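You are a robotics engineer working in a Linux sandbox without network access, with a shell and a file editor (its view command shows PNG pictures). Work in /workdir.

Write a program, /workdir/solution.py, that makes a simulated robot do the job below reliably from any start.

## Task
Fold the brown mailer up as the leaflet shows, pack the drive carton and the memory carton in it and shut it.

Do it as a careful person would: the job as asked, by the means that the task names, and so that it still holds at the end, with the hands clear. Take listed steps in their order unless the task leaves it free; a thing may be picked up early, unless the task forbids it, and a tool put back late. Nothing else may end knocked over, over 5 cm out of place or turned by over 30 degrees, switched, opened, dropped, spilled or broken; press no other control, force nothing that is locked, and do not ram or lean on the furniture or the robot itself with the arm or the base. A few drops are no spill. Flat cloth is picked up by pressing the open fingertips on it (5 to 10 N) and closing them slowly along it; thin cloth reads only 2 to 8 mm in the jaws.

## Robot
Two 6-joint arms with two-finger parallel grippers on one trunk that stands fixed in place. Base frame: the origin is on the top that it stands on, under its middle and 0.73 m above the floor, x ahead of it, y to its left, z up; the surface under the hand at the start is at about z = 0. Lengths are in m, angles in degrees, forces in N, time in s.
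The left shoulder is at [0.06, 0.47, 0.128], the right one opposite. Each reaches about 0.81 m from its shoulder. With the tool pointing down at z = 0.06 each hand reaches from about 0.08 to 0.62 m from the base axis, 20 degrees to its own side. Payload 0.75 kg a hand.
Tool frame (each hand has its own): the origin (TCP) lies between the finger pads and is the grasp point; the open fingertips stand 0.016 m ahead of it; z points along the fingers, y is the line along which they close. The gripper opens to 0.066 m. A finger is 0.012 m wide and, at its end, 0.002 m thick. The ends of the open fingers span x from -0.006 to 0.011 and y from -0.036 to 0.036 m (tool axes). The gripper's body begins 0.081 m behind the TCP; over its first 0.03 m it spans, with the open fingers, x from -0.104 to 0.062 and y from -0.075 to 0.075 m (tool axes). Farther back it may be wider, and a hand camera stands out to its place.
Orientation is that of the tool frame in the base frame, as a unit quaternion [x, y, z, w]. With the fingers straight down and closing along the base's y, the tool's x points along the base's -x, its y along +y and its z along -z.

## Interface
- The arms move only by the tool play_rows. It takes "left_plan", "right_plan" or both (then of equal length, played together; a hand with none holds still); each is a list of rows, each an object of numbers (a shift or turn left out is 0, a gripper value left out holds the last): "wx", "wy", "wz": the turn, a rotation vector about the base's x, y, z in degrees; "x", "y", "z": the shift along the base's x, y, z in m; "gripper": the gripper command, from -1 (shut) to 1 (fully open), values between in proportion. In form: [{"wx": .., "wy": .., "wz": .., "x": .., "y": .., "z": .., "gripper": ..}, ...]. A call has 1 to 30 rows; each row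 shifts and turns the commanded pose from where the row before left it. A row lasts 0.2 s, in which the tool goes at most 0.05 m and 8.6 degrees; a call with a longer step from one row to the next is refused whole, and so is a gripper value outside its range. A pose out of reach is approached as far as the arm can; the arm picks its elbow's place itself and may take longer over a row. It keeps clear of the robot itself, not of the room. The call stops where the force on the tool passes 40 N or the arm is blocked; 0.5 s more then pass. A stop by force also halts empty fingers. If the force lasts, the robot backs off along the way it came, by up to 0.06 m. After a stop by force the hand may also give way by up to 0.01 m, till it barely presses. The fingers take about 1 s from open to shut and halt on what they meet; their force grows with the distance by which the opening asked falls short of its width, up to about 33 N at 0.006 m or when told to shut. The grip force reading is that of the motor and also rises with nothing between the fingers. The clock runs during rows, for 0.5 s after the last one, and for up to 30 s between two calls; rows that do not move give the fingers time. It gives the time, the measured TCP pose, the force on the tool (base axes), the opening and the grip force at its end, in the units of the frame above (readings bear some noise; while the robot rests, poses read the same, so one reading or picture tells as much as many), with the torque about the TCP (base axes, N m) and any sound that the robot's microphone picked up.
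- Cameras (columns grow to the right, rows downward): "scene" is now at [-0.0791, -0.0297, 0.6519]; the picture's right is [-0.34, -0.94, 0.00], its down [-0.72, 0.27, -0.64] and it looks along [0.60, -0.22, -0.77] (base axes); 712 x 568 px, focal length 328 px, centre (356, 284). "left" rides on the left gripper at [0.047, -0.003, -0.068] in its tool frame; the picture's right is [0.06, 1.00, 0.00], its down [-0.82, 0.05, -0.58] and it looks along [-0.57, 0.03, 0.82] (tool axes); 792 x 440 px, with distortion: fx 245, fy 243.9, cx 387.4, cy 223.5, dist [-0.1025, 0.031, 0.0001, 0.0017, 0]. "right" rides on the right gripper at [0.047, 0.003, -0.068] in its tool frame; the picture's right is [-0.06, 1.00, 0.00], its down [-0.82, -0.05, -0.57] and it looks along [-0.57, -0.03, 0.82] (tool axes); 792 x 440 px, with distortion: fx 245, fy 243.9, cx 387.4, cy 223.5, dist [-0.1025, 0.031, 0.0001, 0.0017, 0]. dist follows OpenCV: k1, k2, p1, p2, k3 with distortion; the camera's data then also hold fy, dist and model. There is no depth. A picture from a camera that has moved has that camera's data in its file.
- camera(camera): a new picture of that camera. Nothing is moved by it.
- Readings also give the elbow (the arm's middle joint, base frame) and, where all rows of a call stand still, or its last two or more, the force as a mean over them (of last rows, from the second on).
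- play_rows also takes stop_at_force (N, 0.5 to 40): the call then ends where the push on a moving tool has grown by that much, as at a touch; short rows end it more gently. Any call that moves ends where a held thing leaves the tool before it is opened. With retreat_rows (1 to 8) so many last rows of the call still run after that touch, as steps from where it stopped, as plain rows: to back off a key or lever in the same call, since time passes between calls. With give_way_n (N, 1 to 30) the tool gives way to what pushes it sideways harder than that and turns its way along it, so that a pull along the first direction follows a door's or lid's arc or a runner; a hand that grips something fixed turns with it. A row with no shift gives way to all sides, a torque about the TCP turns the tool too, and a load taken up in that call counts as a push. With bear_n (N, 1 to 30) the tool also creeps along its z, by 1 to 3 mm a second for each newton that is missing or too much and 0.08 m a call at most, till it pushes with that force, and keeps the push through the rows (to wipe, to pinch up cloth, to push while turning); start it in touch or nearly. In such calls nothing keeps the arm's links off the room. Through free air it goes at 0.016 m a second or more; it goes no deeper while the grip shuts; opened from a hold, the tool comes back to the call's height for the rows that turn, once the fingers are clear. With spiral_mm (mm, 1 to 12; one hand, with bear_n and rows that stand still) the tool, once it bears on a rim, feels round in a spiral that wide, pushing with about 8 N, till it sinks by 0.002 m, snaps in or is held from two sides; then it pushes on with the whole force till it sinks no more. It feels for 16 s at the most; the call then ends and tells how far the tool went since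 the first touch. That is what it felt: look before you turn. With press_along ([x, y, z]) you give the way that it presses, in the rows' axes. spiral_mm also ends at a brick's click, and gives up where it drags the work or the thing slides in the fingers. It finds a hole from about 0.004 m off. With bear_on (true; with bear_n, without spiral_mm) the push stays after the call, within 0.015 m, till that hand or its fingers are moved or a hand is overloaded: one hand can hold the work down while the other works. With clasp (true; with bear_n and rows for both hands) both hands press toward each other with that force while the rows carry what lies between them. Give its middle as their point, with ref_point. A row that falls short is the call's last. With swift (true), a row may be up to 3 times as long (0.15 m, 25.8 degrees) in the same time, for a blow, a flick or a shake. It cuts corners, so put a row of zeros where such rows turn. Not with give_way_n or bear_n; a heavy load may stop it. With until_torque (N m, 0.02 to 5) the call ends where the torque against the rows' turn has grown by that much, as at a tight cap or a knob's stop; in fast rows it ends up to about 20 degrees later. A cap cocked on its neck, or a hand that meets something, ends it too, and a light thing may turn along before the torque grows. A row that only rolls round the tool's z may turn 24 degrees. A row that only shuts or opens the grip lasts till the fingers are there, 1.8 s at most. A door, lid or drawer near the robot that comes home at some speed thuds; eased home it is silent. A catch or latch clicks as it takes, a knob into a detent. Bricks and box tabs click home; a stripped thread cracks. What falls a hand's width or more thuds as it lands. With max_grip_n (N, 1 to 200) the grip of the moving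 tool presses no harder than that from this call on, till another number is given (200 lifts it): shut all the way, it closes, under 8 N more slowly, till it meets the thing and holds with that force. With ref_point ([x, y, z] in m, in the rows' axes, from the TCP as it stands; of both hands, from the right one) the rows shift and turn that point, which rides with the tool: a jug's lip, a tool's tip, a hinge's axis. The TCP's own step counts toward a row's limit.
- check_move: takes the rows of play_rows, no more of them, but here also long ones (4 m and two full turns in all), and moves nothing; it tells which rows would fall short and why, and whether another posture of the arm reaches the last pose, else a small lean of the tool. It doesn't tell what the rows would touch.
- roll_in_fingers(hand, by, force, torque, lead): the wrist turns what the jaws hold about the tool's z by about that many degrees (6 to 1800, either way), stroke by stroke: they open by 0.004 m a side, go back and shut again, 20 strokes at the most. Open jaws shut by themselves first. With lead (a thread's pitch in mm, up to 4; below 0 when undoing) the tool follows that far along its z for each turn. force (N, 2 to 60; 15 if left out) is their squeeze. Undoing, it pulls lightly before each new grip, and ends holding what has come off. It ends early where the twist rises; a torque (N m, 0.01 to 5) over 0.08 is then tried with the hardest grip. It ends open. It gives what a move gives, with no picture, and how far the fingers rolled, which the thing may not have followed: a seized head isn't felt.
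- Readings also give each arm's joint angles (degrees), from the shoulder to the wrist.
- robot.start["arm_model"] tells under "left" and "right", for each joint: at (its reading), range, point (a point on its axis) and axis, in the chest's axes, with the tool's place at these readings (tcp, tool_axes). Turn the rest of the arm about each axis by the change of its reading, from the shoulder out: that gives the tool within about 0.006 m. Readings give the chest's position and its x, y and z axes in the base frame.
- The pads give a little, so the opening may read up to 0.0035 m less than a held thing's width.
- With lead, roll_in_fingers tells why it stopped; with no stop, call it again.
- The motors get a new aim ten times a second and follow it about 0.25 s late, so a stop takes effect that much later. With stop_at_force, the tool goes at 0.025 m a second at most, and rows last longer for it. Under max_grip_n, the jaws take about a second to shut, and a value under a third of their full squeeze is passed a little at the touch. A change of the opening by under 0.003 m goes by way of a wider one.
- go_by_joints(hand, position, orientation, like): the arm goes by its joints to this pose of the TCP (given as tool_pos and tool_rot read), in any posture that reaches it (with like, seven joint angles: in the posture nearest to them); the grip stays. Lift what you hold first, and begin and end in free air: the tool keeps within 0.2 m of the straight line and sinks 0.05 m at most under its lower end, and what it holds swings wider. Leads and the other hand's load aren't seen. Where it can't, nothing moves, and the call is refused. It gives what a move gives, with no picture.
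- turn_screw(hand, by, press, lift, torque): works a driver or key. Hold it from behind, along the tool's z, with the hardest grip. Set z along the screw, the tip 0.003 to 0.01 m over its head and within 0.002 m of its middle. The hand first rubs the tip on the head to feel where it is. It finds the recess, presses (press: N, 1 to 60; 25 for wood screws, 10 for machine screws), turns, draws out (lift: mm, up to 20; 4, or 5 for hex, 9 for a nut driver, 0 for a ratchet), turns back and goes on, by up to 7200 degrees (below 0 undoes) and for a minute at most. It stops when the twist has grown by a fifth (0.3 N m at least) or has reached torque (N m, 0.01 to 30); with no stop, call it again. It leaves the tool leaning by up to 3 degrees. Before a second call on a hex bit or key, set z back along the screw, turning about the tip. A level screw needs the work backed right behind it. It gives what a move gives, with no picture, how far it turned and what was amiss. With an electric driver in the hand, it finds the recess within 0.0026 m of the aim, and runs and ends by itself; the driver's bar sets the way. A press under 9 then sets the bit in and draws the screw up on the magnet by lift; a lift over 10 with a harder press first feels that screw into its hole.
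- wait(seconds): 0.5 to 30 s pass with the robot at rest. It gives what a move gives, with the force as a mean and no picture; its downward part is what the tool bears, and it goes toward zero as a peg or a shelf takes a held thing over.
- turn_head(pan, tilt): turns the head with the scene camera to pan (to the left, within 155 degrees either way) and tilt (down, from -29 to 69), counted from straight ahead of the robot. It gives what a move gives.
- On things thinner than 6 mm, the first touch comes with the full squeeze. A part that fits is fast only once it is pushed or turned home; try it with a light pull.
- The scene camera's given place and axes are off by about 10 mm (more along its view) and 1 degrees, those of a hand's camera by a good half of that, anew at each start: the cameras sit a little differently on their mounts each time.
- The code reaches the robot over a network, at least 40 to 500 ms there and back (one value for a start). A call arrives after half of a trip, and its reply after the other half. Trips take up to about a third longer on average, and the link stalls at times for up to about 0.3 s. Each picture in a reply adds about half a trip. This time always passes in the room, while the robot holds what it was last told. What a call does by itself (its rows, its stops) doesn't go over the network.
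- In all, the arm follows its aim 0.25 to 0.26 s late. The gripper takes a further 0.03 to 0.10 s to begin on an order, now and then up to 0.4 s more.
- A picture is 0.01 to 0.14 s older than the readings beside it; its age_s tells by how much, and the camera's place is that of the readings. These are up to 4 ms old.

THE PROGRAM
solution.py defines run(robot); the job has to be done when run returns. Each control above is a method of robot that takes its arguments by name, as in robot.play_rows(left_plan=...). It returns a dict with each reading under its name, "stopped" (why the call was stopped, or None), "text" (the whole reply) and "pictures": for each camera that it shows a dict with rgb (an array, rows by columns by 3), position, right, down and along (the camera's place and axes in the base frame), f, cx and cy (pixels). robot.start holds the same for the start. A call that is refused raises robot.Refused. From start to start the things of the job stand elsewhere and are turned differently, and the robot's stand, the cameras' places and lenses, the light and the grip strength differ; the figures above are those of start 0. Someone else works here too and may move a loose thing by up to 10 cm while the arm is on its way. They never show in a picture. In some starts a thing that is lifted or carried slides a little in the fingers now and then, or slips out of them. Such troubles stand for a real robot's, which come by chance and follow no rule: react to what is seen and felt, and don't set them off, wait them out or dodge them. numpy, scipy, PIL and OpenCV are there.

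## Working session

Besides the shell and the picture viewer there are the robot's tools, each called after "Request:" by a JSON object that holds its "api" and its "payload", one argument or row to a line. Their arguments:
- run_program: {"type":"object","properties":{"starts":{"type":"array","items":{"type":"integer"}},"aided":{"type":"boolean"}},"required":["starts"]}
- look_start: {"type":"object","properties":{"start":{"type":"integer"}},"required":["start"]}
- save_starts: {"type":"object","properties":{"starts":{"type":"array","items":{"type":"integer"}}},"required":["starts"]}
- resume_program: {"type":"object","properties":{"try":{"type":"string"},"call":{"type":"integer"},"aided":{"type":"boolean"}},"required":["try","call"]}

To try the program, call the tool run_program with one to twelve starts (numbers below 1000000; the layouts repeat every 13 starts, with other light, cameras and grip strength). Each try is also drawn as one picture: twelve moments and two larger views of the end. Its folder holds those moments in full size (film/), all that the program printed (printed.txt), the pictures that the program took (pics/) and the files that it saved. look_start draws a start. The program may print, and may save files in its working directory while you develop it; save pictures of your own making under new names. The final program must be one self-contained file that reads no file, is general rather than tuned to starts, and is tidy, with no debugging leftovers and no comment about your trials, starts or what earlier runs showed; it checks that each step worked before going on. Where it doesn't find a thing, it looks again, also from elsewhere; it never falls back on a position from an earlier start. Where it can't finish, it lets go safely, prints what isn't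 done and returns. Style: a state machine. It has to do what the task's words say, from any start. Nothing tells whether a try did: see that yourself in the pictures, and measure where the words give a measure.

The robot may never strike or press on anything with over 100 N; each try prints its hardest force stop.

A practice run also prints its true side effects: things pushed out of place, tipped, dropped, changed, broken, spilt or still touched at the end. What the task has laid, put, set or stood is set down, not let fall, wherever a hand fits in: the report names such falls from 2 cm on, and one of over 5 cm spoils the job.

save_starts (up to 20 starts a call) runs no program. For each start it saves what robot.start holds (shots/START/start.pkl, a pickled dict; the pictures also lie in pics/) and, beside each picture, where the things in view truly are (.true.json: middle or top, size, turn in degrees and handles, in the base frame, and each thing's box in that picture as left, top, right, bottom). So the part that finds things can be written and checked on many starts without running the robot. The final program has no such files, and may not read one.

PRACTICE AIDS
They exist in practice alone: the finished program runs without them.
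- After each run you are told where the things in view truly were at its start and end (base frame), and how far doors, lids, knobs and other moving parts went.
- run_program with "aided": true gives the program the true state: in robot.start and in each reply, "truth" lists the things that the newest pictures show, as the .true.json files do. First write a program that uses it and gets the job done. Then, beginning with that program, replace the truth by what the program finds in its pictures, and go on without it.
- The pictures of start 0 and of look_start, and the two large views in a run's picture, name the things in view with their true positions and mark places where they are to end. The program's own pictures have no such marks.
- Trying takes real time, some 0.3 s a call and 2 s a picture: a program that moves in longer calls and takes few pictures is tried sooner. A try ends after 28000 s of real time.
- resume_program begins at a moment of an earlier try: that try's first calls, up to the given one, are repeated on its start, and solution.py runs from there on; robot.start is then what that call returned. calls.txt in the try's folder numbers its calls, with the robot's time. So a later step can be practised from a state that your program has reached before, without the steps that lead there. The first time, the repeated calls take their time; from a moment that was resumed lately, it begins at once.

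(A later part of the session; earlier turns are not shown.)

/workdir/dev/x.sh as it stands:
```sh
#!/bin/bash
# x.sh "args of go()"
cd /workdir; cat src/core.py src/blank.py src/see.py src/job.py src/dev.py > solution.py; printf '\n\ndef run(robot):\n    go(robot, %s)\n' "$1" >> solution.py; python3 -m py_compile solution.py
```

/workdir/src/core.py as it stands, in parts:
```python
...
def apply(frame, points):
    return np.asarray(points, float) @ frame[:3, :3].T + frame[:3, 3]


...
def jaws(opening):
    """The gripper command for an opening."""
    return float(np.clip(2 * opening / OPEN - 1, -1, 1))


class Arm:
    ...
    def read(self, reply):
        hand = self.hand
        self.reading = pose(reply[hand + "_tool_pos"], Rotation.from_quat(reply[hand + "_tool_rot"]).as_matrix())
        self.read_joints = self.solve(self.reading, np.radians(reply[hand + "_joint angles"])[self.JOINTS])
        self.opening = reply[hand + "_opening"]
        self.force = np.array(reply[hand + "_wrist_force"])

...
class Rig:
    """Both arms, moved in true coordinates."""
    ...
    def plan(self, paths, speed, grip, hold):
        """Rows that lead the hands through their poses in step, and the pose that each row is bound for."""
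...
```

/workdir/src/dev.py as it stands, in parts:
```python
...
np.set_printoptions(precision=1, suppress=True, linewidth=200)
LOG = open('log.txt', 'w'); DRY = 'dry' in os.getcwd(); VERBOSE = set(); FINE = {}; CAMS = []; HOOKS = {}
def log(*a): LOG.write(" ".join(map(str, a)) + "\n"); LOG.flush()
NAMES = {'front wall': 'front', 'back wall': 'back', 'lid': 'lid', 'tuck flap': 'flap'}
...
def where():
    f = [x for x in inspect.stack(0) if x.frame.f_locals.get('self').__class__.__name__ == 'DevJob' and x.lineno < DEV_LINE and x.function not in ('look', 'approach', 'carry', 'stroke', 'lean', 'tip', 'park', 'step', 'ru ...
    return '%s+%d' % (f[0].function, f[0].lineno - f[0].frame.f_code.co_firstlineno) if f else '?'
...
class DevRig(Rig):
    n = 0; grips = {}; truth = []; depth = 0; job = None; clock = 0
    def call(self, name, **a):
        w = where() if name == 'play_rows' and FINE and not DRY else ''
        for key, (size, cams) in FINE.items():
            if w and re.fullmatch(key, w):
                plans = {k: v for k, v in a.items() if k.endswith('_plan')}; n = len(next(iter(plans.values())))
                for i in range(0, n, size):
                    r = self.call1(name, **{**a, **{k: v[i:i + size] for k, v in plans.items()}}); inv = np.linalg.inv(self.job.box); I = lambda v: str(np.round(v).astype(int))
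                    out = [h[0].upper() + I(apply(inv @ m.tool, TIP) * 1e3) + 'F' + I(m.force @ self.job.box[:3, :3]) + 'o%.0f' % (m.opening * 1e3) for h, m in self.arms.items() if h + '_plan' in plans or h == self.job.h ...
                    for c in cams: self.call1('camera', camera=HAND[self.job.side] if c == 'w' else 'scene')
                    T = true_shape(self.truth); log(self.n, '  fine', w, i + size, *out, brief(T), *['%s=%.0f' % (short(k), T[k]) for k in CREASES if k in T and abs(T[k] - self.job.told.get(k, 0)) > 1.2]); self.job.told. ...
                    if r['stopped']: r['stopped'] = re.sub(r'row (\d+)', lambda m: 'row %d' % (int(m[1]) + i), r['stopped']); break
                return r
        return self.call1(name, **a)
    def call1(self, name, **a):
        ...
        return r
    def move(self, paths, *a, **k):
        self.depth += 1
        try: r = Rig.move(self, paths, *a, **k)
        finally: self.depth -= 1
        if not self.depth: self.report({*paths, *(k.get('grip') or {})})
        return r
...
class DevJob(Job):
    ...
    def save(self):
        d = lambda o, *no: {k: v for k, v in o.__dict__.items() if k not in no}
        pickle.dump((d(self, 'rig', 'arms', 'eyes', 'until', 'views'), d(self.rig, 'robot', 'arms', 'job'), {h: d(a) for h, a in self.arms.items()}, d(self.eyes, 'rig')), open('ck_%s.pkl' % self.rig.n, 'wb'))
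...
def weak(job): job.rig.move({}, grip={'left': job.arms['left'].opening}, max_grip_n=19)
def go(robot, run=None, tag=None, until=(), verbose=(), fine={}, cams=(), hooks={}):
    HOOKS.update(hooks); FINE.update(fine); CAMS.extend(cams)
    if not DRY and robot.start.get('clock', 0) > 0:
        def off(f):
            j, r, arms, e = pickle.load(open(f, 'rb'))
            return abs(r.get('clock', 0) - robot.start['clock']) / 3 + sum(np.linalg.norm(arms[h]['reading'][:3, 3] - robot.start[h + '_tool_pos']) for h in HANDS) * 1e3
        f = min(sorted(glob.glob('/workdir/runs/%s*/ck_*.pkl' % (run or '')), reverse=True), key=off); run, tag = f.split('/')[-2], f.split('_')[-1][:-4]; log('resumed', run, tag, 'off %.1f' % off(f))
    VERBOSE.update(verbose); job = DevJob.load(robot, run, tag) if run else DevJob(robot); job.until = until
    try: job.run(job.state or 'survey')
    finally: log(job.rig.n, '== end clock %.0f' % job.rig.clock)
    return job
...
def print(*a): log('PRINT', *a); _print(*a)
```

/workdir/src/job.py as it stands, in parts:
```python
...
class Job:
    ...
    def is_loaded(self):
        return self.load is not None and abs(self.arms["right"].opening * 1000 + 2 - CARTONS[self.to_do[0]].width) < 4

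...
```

```bash
cd /workdir; for f in runs/09[0-9]_*/log.txt runs/10[0-2]_*/log.txt; do grep -H "carton \(dri\|mem\)" $f | awk '{gsub(/[\[\]]/," "); if ($7>60 && ($9>2 || $8>3 || $8<-3)) print}' ; done | cut -c1-120
```

```text
(no output)
```

```bash
cd /workdir; sed -n 200,246p runs/103_start94/calls.txt | awk '{printf "%s:%s:%s ", $1,$2,$4}'; echo; ls runs/103_start94/pics/*.png | sed 's/.*\///' | awk -F_ '$1>215 && $1<300' | tr '\n' ' '; python3 - <<'E'
from PIL import Image
import glob,json
P=[p for p in sorted(glob.glob('/workdir/runs/103_start94/pics/*.png')) if 228<int(p.split('/')[-1][:3])<275][:12]
print([p.split('/')[-1] for p in P])
W=Image.new('RGB',(1584,880))
for i,p in enumerate(P):
    x=Image.open(p).convert('RGB')
    x=x.crop((280,180,712,420)).resize((396,220)) if x.width==712 else x.resize((396,220))
    W.paste(x,(396*(i%4),220*(i//4)))
W.crop((0,0,1584,660)).save('/tmp/a.png')
E
```

```text
200:513.4:camera 201:516.3:play_rows 202:516.7:camera 203:518.5:camera 204:521.6:play_rows 205:522.8:play_rows 206:523.2:camera 207:525.7:play_rows 208:526.8:play_rows 209:528.0:play_rows 210:528.4:camera 211:530.4:play_rows 212:531.5:play_rows 213:532.7:play_rows 214:534.0:play_rows 215:534.4:camera 216:536.8:play_rows 217:539.1:play_rows 218:541.6:play_rows 219:542.9:play_rows 220:546.4:play_rows 221:547.7:play_rows 222:548.8:play_rows 223:551.0:play_rows 224:553.4:play_rows 225:553.8:camera 226:556.6:play_rows 227:557.0:camera 228:558.7:camera 229:562.0:play_rows 230:562.4:camera 231:564.7:play_rows 232:565.1:camera 233:567.4:play_rows 234:567.9:camera 235:570.3:play_rows 236:572.4:play_rows 237:574.2:play_rows 238:577.6:play_rows 239:582.1:play_rows 240:583.2:play_rows 241:584.4:play_rows 242:584.8:camera 243:587.9:play_rows 244:589.4:play_rows 245:590.5:play_rows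 246:593.3:play_rows 
217_scene.png 220_scene.png 225_scene.png 227_scene.png 228_scene.png 231_right.png 235_right.png 240_right.png 251_scene.png 253_scene.png 254_scene.png 256_right.png 258_right.png 260_right.png 268_scene.png 275_scene.png 276_right.png 279_scene.png 280_scene.png 282_right.png 284_right.png 286_right.png 293_scene.png 299_scene.png ['231_right.png', '235_right.png', '240_right.png', '251_scene.png', '253_scene.png', '254_scene.png', '256_right.png', '258_right.png', '260_right.png', '268_scene.png']
```

View /tmp/a.png

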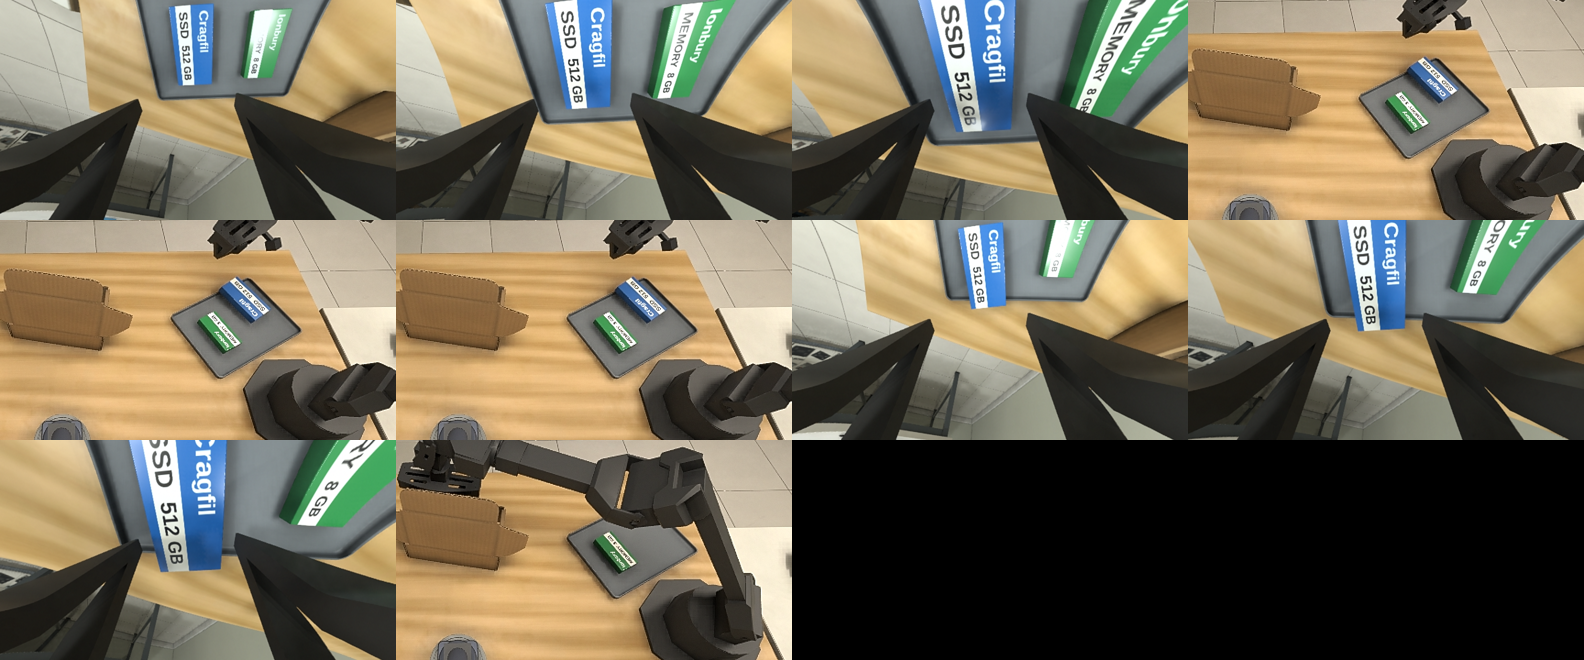

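```bash
cd /workdir; python3 - <<'E'
p='src/dev.py'; s=open(p).read()
a="    def call(self, name, **a):\n"
b=a+'''        if DROPS and name == 'play_rows' and not DRY and self.job.is_loaded() and self.job.state in ('fetch', 'stow') and 'right_plan' in a and self.job.to_do[0].startswith(DROPS[0][0]):
            w = where(); plan = a['right_plan']; _, key, share = DROPS[0]
            if w == key or key == 'lift' and w.startswith('fetch') and sum(r.get('z', 0) for r in plan) > .05:
                DROPS.pop(0); k = min(int(share * len(plan)), len(plan) - 1); plan[k]['gripper'] = jaws(self.arms['right'].opening + .012); log(self.n, 'DROP', w, k, len(plan))
                Rig.call(self, name, **a); self.n += 1; self.job.failures.clear(); r = self.call1(name, right_plan=[{'gripper': -1}] + [{'x': 0.}] * 4); self.call1('camera', camera='right'); self.call1('camera', camera='scene'); self.tell(); return r
'''
assert s.count(a)==1; s=s.replace(a,b)
a="    def move(self, paths, *a, **k):\n"
b='''    def tell(self):
        for t in self.truth:
            if 'carton' in t['name']: log(self.n, '   lies', t['name'][:3], np.r_[apply(np.linalg.inv(self.job.box), t['centre']) * 1e3, (t['yaw'] - self.job.shape['yaw'] + 90) % 180 - 90, t['tilt']].round().astype(int))
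'''+a
assert s.count(a)==1; s=s.replace(a,b)
s=s.replace("HOOKS = {}\n","HOOKS = {}; DROPS = []\n",1)
a="def go(robot, run=None"
b='''def drops(job):
    if getattr(job, 'dropping', 0): return
    job.dropping = 1; rnd = np.random.default_rng(int(abs(np.sum(job.rig.robot.start['left_joint angles']) * 1e3 + job.rig.robot.start['pictures']['scene']['rgb'].sum())))
    for name in ('dri', 'mem'):
        DROPS.append((name, *[('lift', rnd.uniform(.2, .8)), ('stow+5', rnd.uniform(0, .9)), ('stow+5', rnd.uniform(0, .9)), ('stow+7', rnd.uniform(0, .7)), ('stow+7', rnd.uniform(0, .7))][rnd.integers(5)]))
'''+a
assert s.count(a)==1; s=s.replace(a,b)
open(p,'w').write(s)
E
dev/x.sh "hooks={'fetch': drops}, until=('turn_box',)"; grep -n "def stow" -A8 src/job.py | cut -c1-150
```

```text
616:    def stow(self):
617-        """The right hand sets the carton down against the back wall, out of the flap's way, and sees that it lies there."""
618-        name = self.to_do[0]
619-        carton = CARTONS[name]
620-        inside = lambda x, z: self.at(1, (x, carton.y, z), DOWN)
621-        self.rig.move({"right": self.at(1, (40, -150, 125), pointing(25, 90))})
622-        require(self.is_loaded(), f"the {name} has slipped out")
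623-        self.approach(lambda: {"right": [inside(30, 100), inside(15, 82)]}, STANDING, tolerance=0.0015)
624-        require(self.is_loaded(), f"the {name} has slipped out")
```

Request:
{"api": "run_program", "payload": {
  "starts": [102,103,104,105,106,107,108,109,110,111],
  "aided": true
}}

```text
start 102: the program ran to its end; ended at 904 s after 389 calls; force stops 0; side effects: none; picture: runs/104_start102/film.png
truly, at the start (base frame, m): brown mailer middle [0.255, 0.075, 0.002], turned 70.0 degrees; drive carton middle [0.23, -0.284, 0.013], turned -150.0 degrees; brown mailer inside top [0.251, 0.076, 0.003], turned 70.0 degrees; memory carton middle [0.28, -0.371, 0.013], turned -150.0 degrees; brown mailer front wall middle [0.34, 0.044, 0.002], turned to 0.0 degrees (shut 90.0, open 0.0); brown mailer left front ear middle [0.297, -0.07, 0.002], turned to -0.0 degrees (shut 90.0, open 0.0); brown mailer left outer wall middle [0.21, -0.047, 0.002], turned to -0.0 degrees (shut 90.0, open 0.0); brown mailer left wall top middle [0.198, -0.08, 0.002], turned to 0.0 degrees (shut 90.0, open 0.0); brown mailer back wall middle [0.17, 0.106, 0.002], turned to -0.0 degrees (shut 90.0, open 0.0); brown mailer left inner wall middle [0.186, -0.112, 0.002], turned to 0.0 degrees (shut 90.0, open 0.0); brown mailer left back ear middle [0.129, -0.008, 0.002], turned to 0.0 degrees (shut 90.0, open 0.0); brown mailer right front ear middle [0.381, 0.158, 0.002], turned to -0.0 degrees (shut 90.0, open 0.0); brown mailer right outer wall middle [0.3, 0.197, 0.002], turned to -0.0 degrees (shut 90.0, open 0.0); brown mailer right back ear middle [0.213, 0.22, 0.002], turned to 0.0 degrees (shut 90.0, open 0.0); brown mailer right wall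 top middle [0.312, 0.23, 0.002], turned to 0.0 degrees (shut 90.0, open 0.0); brown mailer lid middle [0.087, 0.137, 0.002], turned to -0.0 degrees (shut 90.0, open 0.0)
truly, at the end (base frame, m): brown mailer middle [0.263, 0.011, 0.002], turned 80.0 degrees; drive carton middle [0.23, -0.284, 0.013], turned -150.0 degrees; brown mailer inside top [0.26, 0.012, 0.003], turned 80.0 degrees; memory carton middle [0.28, -0.371, 0.013], turned -150.0 degrees; brown mailer right lid wing middle [0.213, 0.133, 0.122], turned to 0.5 degrees (shut 90.0, open 0.0); order tray middle [0.255, -0.328, 0.006], turned -150.0 degrees; brown mailer right wall top middle [0.288, 0.146, 0.054], turned to 45.7 degrees (shut 90.0, open 0.0); brown mailer right inner wall middle [0.283, 0.117, 0.067], turned to 65.6 degrees (shut 90.0, open 0.0); brown mailer left lid wing middle [0.173, -0.084, 0.122], turned to 1.1 degrees (shut 90.0, open 0.0); brown mailer right outer wall middle [0.285, 0.127, 0.026], turned to 51.4 degrees (shut 90.0, open 0.0); brown mailer left wall top middle [0.246, -0.082, 0.065], turned to 80.0 degrees (shut 90.0, open 0.0); brown mailer right back ear middle [0.245, 0.112, 0.034], turned to 88.0 degrees (shut 90.0, open 0.0); brown mailer left front ear middle [0.282, -0.089, 0.034], turned to 89.5 degrees (shut 90.0, open 0.0); brown mailer right front ear middle [0.317, 0.102, 0.034], turned to 81.8 degrees (shut 90.0, open 0.0); brown mailer left outer wall middle [0.246, -0.086, 0.033], turned to 89.6 degrees (shut 90.0, open 0.0); brown mailer left inner wall middle [0.247, -0.079, 0.035], turned to 99.3 degrees (shut 90.0, open 0.0)
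truly, parts that move: brown mailer front wall turns from 90 (shut) to 0 (open) degrees: 0 at the start, 0 to 89.5 on the way, 83.5 at the end; brown mailer left front ear turns from 90 (shut) to 0 (open) degrees: -0 at the start, -0 to 166.6 on the way, 89.5 at the end; brown mailer left outer wall turns from 90 (shut) to 0 (open) degrees: -0 at the start, -1.6 to 90.6 on the way, 89.6 at the end; brown mailer left wall top turns from 90 (shut) to 0 (open) degrees: 0 at the start, 0 to 98.8 on the way, 80 at the end; brown mailer back wall turns from 90 (shut) to 0 (open) degrees: -0 at the start, -0 to 128 on the way, 84 at the end; brown mailer left inner wall turns from 90 (shut) to 0 (open) degrees: 0 at the start, -0.1 to 112.2 on the way, 99.3 at the end; brown mailer left back ear turns from 90 (shut) to 0 (open) degrees: 0 at the start, 0 to 151.5 on the way, 89.5 at the end; brown mailer right front ear turns from 90 (shut) to 0 (open) degrees: -0 at the start, -0 to 152.8 on the way, 81.8 at the end
leave_wall: the left wall springs open
press_tabs: the tabs of a side wall do not click
press_tabs: the tabs of a side wall do not click
press_tabs: the tabs of a side wall do not click
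press_tabs: the tabs of a side wall do not click
press_tabs: the tabs of a side wall do not click
Not done: drive carton, memory carton, lid wings, tuck flap, lid

start 103: the program ran to its end; ended at 653 s after 365 calls; force stops 0; side effects: memory carton was let fall 4 cm into its place; picture: runs/104_start103/film.png
truly, at the start (base frame, m): brown mailer middle [0.215, 0.014, 0.002], turned 103.0 degrees; drive carton middle [0.262, -0.32, 0.013], turned 93.0 degrees; brown mailer inside top [0.211, 0.013, 0.003], turned 103.0 degrees; memory carton middle [0.162, -0.324, 0.013], turned 93.0 degrees; order tray middle [0.212, -0.322, 0.006], turned 93.0 degrees; brown mailer left inner wall middle [0.261, -0.179, 0.002], turned to 0.0 degrees (shut 90.0, open 0.0); brown mailer left wall top middle [0.253, -0.146, 0.002], turned to 0.0 degrees (shut 90.0, open 0.0); brown mailer right front ear middle [0.274, 0.153, 0.002], turned to -0.0 degrees (shut 90.0, open 0.0); brown mailer right inner wall middle [0.17, 0.208, 0.002], turned to 0.0 degrees (shut 90.0, open 0.0); brown mailer left outer wall middle [0.245, -0.112, 0.002], turned to -0.0 degrees (shut 90.0, open 0.0); brown mailer right wall top middle [0.178, 0.175, 0.002], turned to 0.0 degrees (shut 90.0, open 0.0); brown mailer left back ear middle [0.156, -0.124, 0.002], turned to 0.0 degrees (shut 90.0, open 0.0); brown mailer left front ear middle [0.33, -0.083, 0.002], turned to -0.0 degrees (shut 90.0, open 0.0); brown mailer right outer wall middle [0.186, 0.141, 0.002], turned to -0.0 degrees (shut 90.0, open 0.0)
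truly, at the end (base frame, m): brown mailer middle [0.243, 0.001, 0.002], turned 82.0 degrees; drive carton middle [0.243, 0.029, 0.012], turned -10.0 degrees; memory carton middle [0.256, -0.086, 0.075], turned 0.0 degrees; brown mailer right lid wing middle [0.202, 0.119, 0.123], turned to 0.7 degrees (shut 90.0, open 0.0); order tray middle [0.212, -0.322, 0.006], turned 93.0 degrees; brown mailer right wall top middle [0.257, 0.095, 0.065], turned to 80.1 degrees (shut 90.0, open 0.0); brown mailer left lid wing middle [0.17, -0.1, 0.123], turned to 1.1 degrees (shut 90.0, open 0.0); brown mailer left wall top middle [0.229, -0.093, 0.065], turned to 80.6 degrees (shut 90.0, open 0.0); brown mailer right outer wall middle [0.258, 0.098, 0.033], turned to 89.6 degrees (shut 90.0, open 0.0); brown mailer left front ear middle [0.265, -0.098, 0.034], turned to 89.5 degrees (shut 90.0, open 0.0); brown mailer right front ear middle [0.293, 0.09, 0.034], turned to 89.5 degrees (shut 90.0, open 0.0); brown mailer right inner wall middle [0.257, 0.091, 0.035], turned to 99.2 degrees (shut 90.0, open 0.0); brown mailer right back ear middle [0.225, 0.1, 0.032], turned to 89.5 degrees (shut 90.0, open 0.0); brown mailer left outer wall middle [0.229, -0.096, 0.033], turned to 89.6 degrees (shut 90.0, open 0.0); brown mailer left inner wall middle [0.23, -0.089, 0.035], turned to 98.7 degrees (shut 90.0, open 0.0); brown mailer left back ear middle [0.197, -0.088, 0.032], turned to 89.5 degrees (shut 90.0, open 0.0)
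truly, parts that move: brown mailer left inner wall turns from 90 (shut) to 0 (open) degrees: 0 at the start, 0 to 111.2 on the way, 98.7 at the end; brown mailer left wall top turns from 90 (shut) to 0 (open) degrees: 0 at the start, 0 to 98.6 on the way, 80.6 at the end; brown mailer right front ear turns from 90 (shut) to 0 (open) degrees: -0 at the start, -0 to 148.9 on the way, 89.5 at the end; brown mailer right inner wall turns from 90 (shut) to 0 (open) degrees: 0 at the start, 0 to 109.4 on the way, 99.2 at the end; brown mailer left outer wall turns from 90 (shut) to 0 (open) degrees: -0 at the start, -1.7 to 90.4 on the way, 89.6 at the end; brown mailer right wall top turns from 90 (shut) to 0 (open) degrees: 0 at the start, 0 to 89.9 on the way, 80.1 at the end; brown mailer left back ear turns from 90 (shut) to 0 (open) degrees: 0 at the start, 0 to 151.4 on the way, 89.5 at the end; brown mailer left front ear turns from 90 (shut) to 0 (open) degrees: -0 at the start, -9.1 to 165.2 on the way, 89.5 at the end
stow: the drive carton has slipped out
stow: the memory carton has slipped out
fetch: the memory carton is not found
fetch: the memory carton is not found
fetch: the memory carton is not found
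fetch: the memory carton is not found
fetch: the memory carton is not found
Not done: memory carton, lid wings, tuck flap, lid

start 104: the program ran to its end; ended at 644 s after 334 calls; force stops 0; side effects: mailer right dust is still touched; mailer left dust is still touched; picture: runs/104_start104/film.png
truly, at the start (base frame, m): brown mailer middle [0.326, 0.082, 0.002], turned 98.0 degrees; drive carton middle [0.239, -0.296, 0.013], turned -128.0 degrees; brown mailer inside top [0.322, 0.081, 0.003], turned 98.0 degrees; memory carton middle [0.318, -0.357, 0.013], turned -128.0 degrees; brown mailer front wall middle [0.415, 0.095, 0.002], turned to 0.0 degrees (shut 90.0, open 0.0); brown mailer left outer wall middle [0.344, -0.047, 0.002], turned to -0.0 degrees (shut 90.0, open 0.0); brown mailer left front ear middle [0.431, -0.025, 0.002], turned to -0.0 degrees (shut 90.0, open 0.0); brown mailer left wall top middle [0.35, -0.082, 0.002], turned to 0.0 degrees (shut 90.0, open 0.0); brown mailer back wall middle [0.236, 0.068, 0.002], turned to -0.0 degrees (shut 90.0, open 0.0); brown mailer left back ear middle [0.255, -0.051, 0.002], turned to 0.0 degrees (shut 90.0, open 0.0); brown mailer left inner wall middle [0.355, -0.116, 0.002], turned to 0.0 degrees (shut 90.0, open 0.0); brown mailer right outer wall middle [0.307, 0.21, 0.002], turned to -0.0 degrees (shut 90.0, open 0.0); brown mailer right front ear middle [0.396, 0.214, 0.002], turned to -0.0 degrees (shut 90.0, open 0.0); brown mailer right back ear middle [0.22, 0.188, 0.002], turned to 0.0 degrees (shut 90.0, open 0.0); brown mailer lid middle [0.148, 0.055, 0.002], turned to -0.0 degrees (shut 90.0, open 0.0); brown mailer left lid wing middle [0.163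, -0.054, 0.002], turned to 0.0 degrees (shut 90.0, open 0.0)
truly, at the end (base frame, m): brown mailer middle [0.225, -0.002, 0.004], turned 91.0 degrees; drive carton middle [0.22, 0.027, 0.014], turned -180.0 degrees; memory carton middle [0.216, -0.038, 0.013], turned -179.0 degrees; brown mailer left lid wing middle [0.229, -0.09, 0.087], turned to 89.4 degrees (shut 90.0, open 0.0); brown mailer right lid wing middle [0.227, 0.083, 0.089], turned to 91.6 degrees (shut 90.0, open 0.0); brown mailer left wall top middle [0.228, -0.098, 0.066], turned to 82.0 degrees (shut 90.0, open 0.0); brown mailer right wall top middle [0.225, 0.092, 0.068], turned to 80.6 degrees (shut 90.0, open 0.0); brown mailer left front ear middle [0.263, -0.097, 0.035], turned to 89.7 degrees (shut 90.0, open 0.0); brown mailer right front ear middle [0.261, 0.093, 0.037], turned to 89.5 degrees (shut 90.0, open 0.0); brown mailer left inner wall middle [0.227, -0.094, 0.036], turned to 97.3 degrees (shut 90.0, open 0.0); brown mailer right inner wall middle [0.225, 0.089, 0.038], turned to 98.7 degrees (shut 90.0, open 0.0); brown mailer left outer wall middle [0.227, -0.101, 0.034], turned to 89.6 degrees (shut 90.0, open 0.0); brown mailer right outer wall middle [0.224, 0.096, 0.036], turned to 89.6 degrees (shut 90.0, open 0.0); brown mailer left back ear middle [0.195, -0.098, 0.033], turned to 89.5 degrees (shut 90.0, open 0.0); brown mailer right back ear middle [0.192, 0.092, 0.035], turned to 89.5 degrees (shut 90.0, open 0.0); brown mailer lid middle [0.212, -0.003, 0.105], turned to 46.5 degrees (shut 90.0, open 0.0)
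truly, parts that move: brown mailer front wall turns from 90 (shut) to 0 (open) degrees: 0 at the start, 0 to 89.2 on the way, 83.6 at the end; brown mailer left outer wall turns from 90 (shut) to 0 (open) degrees: -0 at the start, -0.1 to 90.4 on the way, 89.6 at the end; brown mailer left front ear turns from 90 (shut) to 0 (open) degrees: -0 at the start, -1.3 to 164.2 on the way, 89.7 at the end; brown mailer left wall top turns from 90 (shut) to 0 (open) degrees: 0 at the start, 0 to 97.5 on the way, 82 at the end; brown mailer back wall turns from 90 (shut) to 0 (open) degrees: -0 at the start, -0 to 127.8 on the way, 90.1 at the end; brown mailer left back ear turns from 90 (shut) to 0 (open) degrees: 0 at the start, 0 to 151 on the way, 89.5 at the end; brown mailer left inner wall turns from 90 (shut) to 0 (open) degrees: 0 at the start, 0 to 101.4 on the way, 97.3 at the end; brown mailer right outer wall turns from 90 (shut) to 0 (open) degrees: -0 at the start, -4.8 to 90.5 on the way, 89.6 at the end
stow: the drive carton has slipped out
stow: the memory carton has slipped out
Not done: tuck flap, lid

start 105: the program ran to its end; ended at 595 s after 319 calls; force stops 0; side effects: mailer right dust is still touched; mailer left dust is still touched; picture: runs/104_start105/film.png
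truly, at the start (base frame, m): brown mailer middle [0.221, 0.018, 0.002], turned 58.0 degrees; drive carton middle [0.23, -0.295, 0.013], turned -134.0 degrees; brown mailer inside top [0.218, 0.02, 0.003], turned 58.0 degrees; memory carton middle [0.302, -0.365, 0.013], turned -134.0 degrees; brown mailer front wall middle [0.298, -0.03, 0.002], turned to 0.0 degrees (shut 90.0, open 0.0); brown mailer right front ear middle [0.361, 0.074, 0.002], turned to -0.0 degrees (shut 90.0, open 0.0); brown mailer right outer wall middle [0.29, 0.128, 0.002], turned to -0.0 degrees (shut 90.0, open 0.0); brown mailer left front ear middle [0.232, -0.132, 0.002], turned to -0.0 degrees (shut 90.0, open 0.0); brown mailer right wall top middle [0.309, 0.158, 0.002], turned to 0.0 degrees (shut 90.0, open 0.0); brown mailer back wall middle [0.144, 0.067, 0.002], turned to -0.0 degrees (shut 90.0, open 0.0); brown mailer left outer wall middle [0.152, -0.092, 0.002], turned to -0.0 degrees (shut 90.0, open 0.0); brown mailer right back ear middle [0.21, 0.168, 0.002], turned to 0.0 degrees (shut 90.0, open 0.0); brown mailer right inner wall middle [0.327, 0.187, 0.002], turned to 0.0 degrees (shut 90.0, open 0.0); order tray middle [0.266, -0.33, 0.006], turned -134.0 degrees; brown mailer left wall top middle [0.133, -0.121, 0.002], turned to 0.0 degrees (shut 90.0, open 0.0); brown mailer left back ear middle [0.081, -0.037, 0.002], turned to 0.0 degrees (shut 90.0, open 0.0)
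truly, at the end (base frame, m): brown mailer middle [0.227, -0.002, 0.002], turned 89.0 degrees; drive carton middle [0.223, 0.026, 0.012], turned 179.0 degrees; brown mailer inside top [0.223, -0.001, 0.003], turned 89.0 degrees; memory carton middle [0.217, -0.037, 0.012], turned 179.0 degrees; brown mailer right lid wing middle [0.23, 0.086, 0.085], turned to 89.1 degrees (shut 90.0, open 0.0); brown mailer left lid wing middle [0.227, -0.088, 0.085], turned to 90.6 degrees (shut 90.0, open 0.0); brown mailer right wall top middle [0.229, 0.094, 0.065], turned to 79.3 degrees (shut 90.0, open 0.0); brown mailer left wall top middle [0.225, -0.097, 0.065], turned to 80.4 degrees (shut 90.0, open 0.0); brown mailer right front ear middle [0.265, 0.093, 0.035], turned to 89.5 degrees (shut 90.0, open 0.0); brown mailer left front ear middle [0.261, -0.097, 0.035], turned to 89.6 degrees (shut 90.0, open 0.0); brown mailer right inner wall middle [0.229, 0.09, 0.035], turned to 99.9 degrees (shut 90.0, open 0.0); brown mailer right outer wall middle [0.229, 0.097, 0.033], turned to 89.6 degrees (shut 90.0, open 0.0); brown mailer left inner wall middle [0.225, -0.093, 0.035], turned to 98.9 degrees (shut 90.0, open 0.0); brown mailer left outer wall middle [0.225, -0.1, 0.033], turned to 89.6 degrees (shut 90.0, open 0.0); brown mailer right back ear middle [0.197, 0.094, 0.031], turned to 89.5 degrees (shut 90.0, open 0.0); brown mailer lid middle [0.213, -0.001, 0.102], turned to 48.4 degrees (shut 90.0, open 0.0)
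truly, parts that move: brown mailer front wall turns from 90 (shut) to 0 (open) degrees: 0 at the start, 0 to 89.2 on the way, 83.5 at the end; brown mailer right front ear turns from 90 (shut) to 0 (open) degrees: -0 at the start, -0 to 147.9 on the way, 89.5 at the end; brown mailer right outer wall turns from 90 (shut) to 0 (open) degrees: -0 at the start, -6.4 to 90.4 on the way, 89.6 at the end; brown mailer left front ear turns from 90 (shut) to 0 (open) degrees: -0 at the start, -1.2 to 164.5 on the way, 89.6 at the end; brown mailer right wall top turns from 90 (shut) to 0 (open) degrees: 0 at the start, 0 to 90 on the way, 79.3 at the end; brown mailer back wall turns from 90 (shut) to 0 (open) degrees: -0 at the start, -0.1 to 126.7 on the way, 90.1 at the end; brown mailer left outer wall turns from 90 (shut) to 0 (open) degrees: -0 at the start, -1.9 to 90.4 on the way, 89.6 at the end; brown mailer right back ear turns from 90 (shut) to 0 (open) degrees: 0 at the start, 0 to 165.9 on the way, 89.5 at the end
stow: the drive carton has slipped out
stow: the memory carton has slipped out
Not done: tuck flap, lid

start 106: the program ran to its end; ended at 658 s after 326 calls; force stops 0; side effects: mailer right dust is still touched; mailer left dust is still touched; picture: runs/104_start106/film.png
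truly, at the start (base frame, m): brown mailer middle [0.324, 0.055, 0.002], turned 74.0 degrees; drive carton middle [0.316, -0.419, 0.013], turned 103.0 degrees; brown mailer inside top [0.32, 0.056, 0.003], turned 74.0 degrees; memory carton middle [0.218, -0.44, 0.013], turned 103.0 degrees; brown mailer left outer wall middle [0.288, -0.071, 0.002], turned to -0.0 degrees (shut 90.0, open 0.0); brown mailer back wall middle [0.236, 0.079, 0.002], turned to -0.0 degrees (shut 90.0, open 0.0); brown mailer left back ear middle [0.205, -0.038, 0.002], turned to 0.0 degrees (shut 90.0, open 0.0); brown mailer left wall top middle [0.279, -0.104, 0.002], turned to 0.0 degrees (shut 90.0, open 0.0); brown mailer front wall middle [0.41, 0.03, 0.002], turned to 0.0 degrees (shut 90.0, open 0.0); brown mailer left front ear middle [0.376, -0.086, 0.002], turned to -0.0 degrees (shut 90.0, open 0.0); brown mailer left inner wall middle [0.269, -0.137, 0.002], turned to 0.0 degrees (shut 90.0, open 0.0); brown mailer lid middle [0.151, 0.104, 0.002], turned to -0.0 degrees (shut 90.0, open 0.0); brown mailer left lid wing middle [0.12, -0.002, 0.002], turned to 0.0 degrees (shut 90.0, open 0.0); brown mailer right outer wall middle [0.359, 0.18, 0.002], turned to -0.0 degrees (shut 90.0, open 0.0); brown mailer right back ear middle [0.271, 0.195, 0.002], turned to 0.0 degrees (shut 90.0, open 0.0); brown mailer right front ear middle [0.443, 0.147, 0.002], turned to -0.0 degrees (shut 90.0, open 0.0)
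truly, at the end (base frame, m): brown mailer middle [0.232, -0.006, 0.002], turned 90.0 degrees; drive carton middle [0.227, 0.021, 0.013], turned -1.0 degrees; brown mailer inside top [0.228, -0.006, 0.004], turned 90.0 degrees; memory carton middle [0.226, -0.043, 0.013], turned -2.0 degrees; brown mailer left lid wing middle [0.233, -0.092, 0.087], turned to 90.9 degrees (shut 90.0, open 0.0); brown mailer right lid wing middle [0.233, 0.082, 0.086], turned to 89.2 degrees (shut 90.0, open 0.0); brown mailer left wall top middle [0.232, -0.101, 0.067], turned to 81.6 degrees (shut 90.0, open 0.0); brown mailer right wall top middle [0.233, 0.089, 0.065], turned to 80.0 degrees (shut 90.0, open 0.0); brown mailer left front ear middle [0.268, -0.101, 0.036], turned to 89.7 degrees (shut 90.0, open 0.0); brown mailer right front ear middle [0.269, 0.089, 0.034], turned to 89.5 degrees (shut 90.0, open 0.0); brown mailer left inner wall middle [0.232, -0.098, 0.036], turned to 97.7 degrees (shut 90.0, open 0.0); brown mailer left outer wall middle [0.232, -0.105, 0.035], turned to 89.6 degrees (shut 90.0, open 0.0); brown mailer right inner wall middle [0.232, 0.085, 0.035], turned to 99.2 degrees (shut 90.0, open 0.0); brown mailer right outer wall middle [0.233, 0.092, 0.033], turned to 89.6 degrees (shut 90.0, open 0.0); brown mailer left back ear middle [0.2, -0.101, 0.033], turned to 89.5 degrees (shut 90.0, open 0.0); brown mailer right back ear middle [0.2, 0.089, 0.031], turned to 89.5 degrees (shut 90.0, open 0.0)
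truly, parts that move: brown mailer left outer wall turns from 90 (shut) to 0 (open) degrees: -0 at the start, -0.1 to 90.4 on the way, 89.6 at the end; brown mailer back wall turns from 90 (shut) to 0 (open) degrees: -0 at the start, -0.1 to 126.7 on the way, 90.2 at the end; brown mailer left back ear turns from 90 (shut) to 0 (open) degrees: 0 at the start, 0 to 148.7 on the way, 89.5 at the end; brown mailer left wall top turns from 90 (shut) to 0 (open) degrees: 0 at the start, 0 to 98.9 on the way, 81.6 at the end; brown mailer front wall turns from 90 (shut) to 0 (open) degrees: 0 at the start, 0 to 89.1 on the way, 83.6 at the end; brown mailer left front ear turns from 90 (shut) to 0 (open) degrees: -0 at the start, -0 to 163.8 on the way, 89.7 at the end; brown mailer left inner wall turns from 90 (shut) to 0 (open) degrees: 0 at the start, 0 to 109.5 on the way, 97.7 at the end; brown mailer lid turns from 90 (shut) to 0 (open) degrees: -0 at the start, -5.3 to 14.5 on the way, -5.3 at the end
stow: the drive carton has slipped out
stow: the memory carton has slipped out
Not done: tuck flap, lid

start 107: the program ran to its end; ended at 641 s after 314 calls; force stops 0; side effects: mailer right dust is still touched; mailer left dust is still touched; picture: runs/104_start107/film.png
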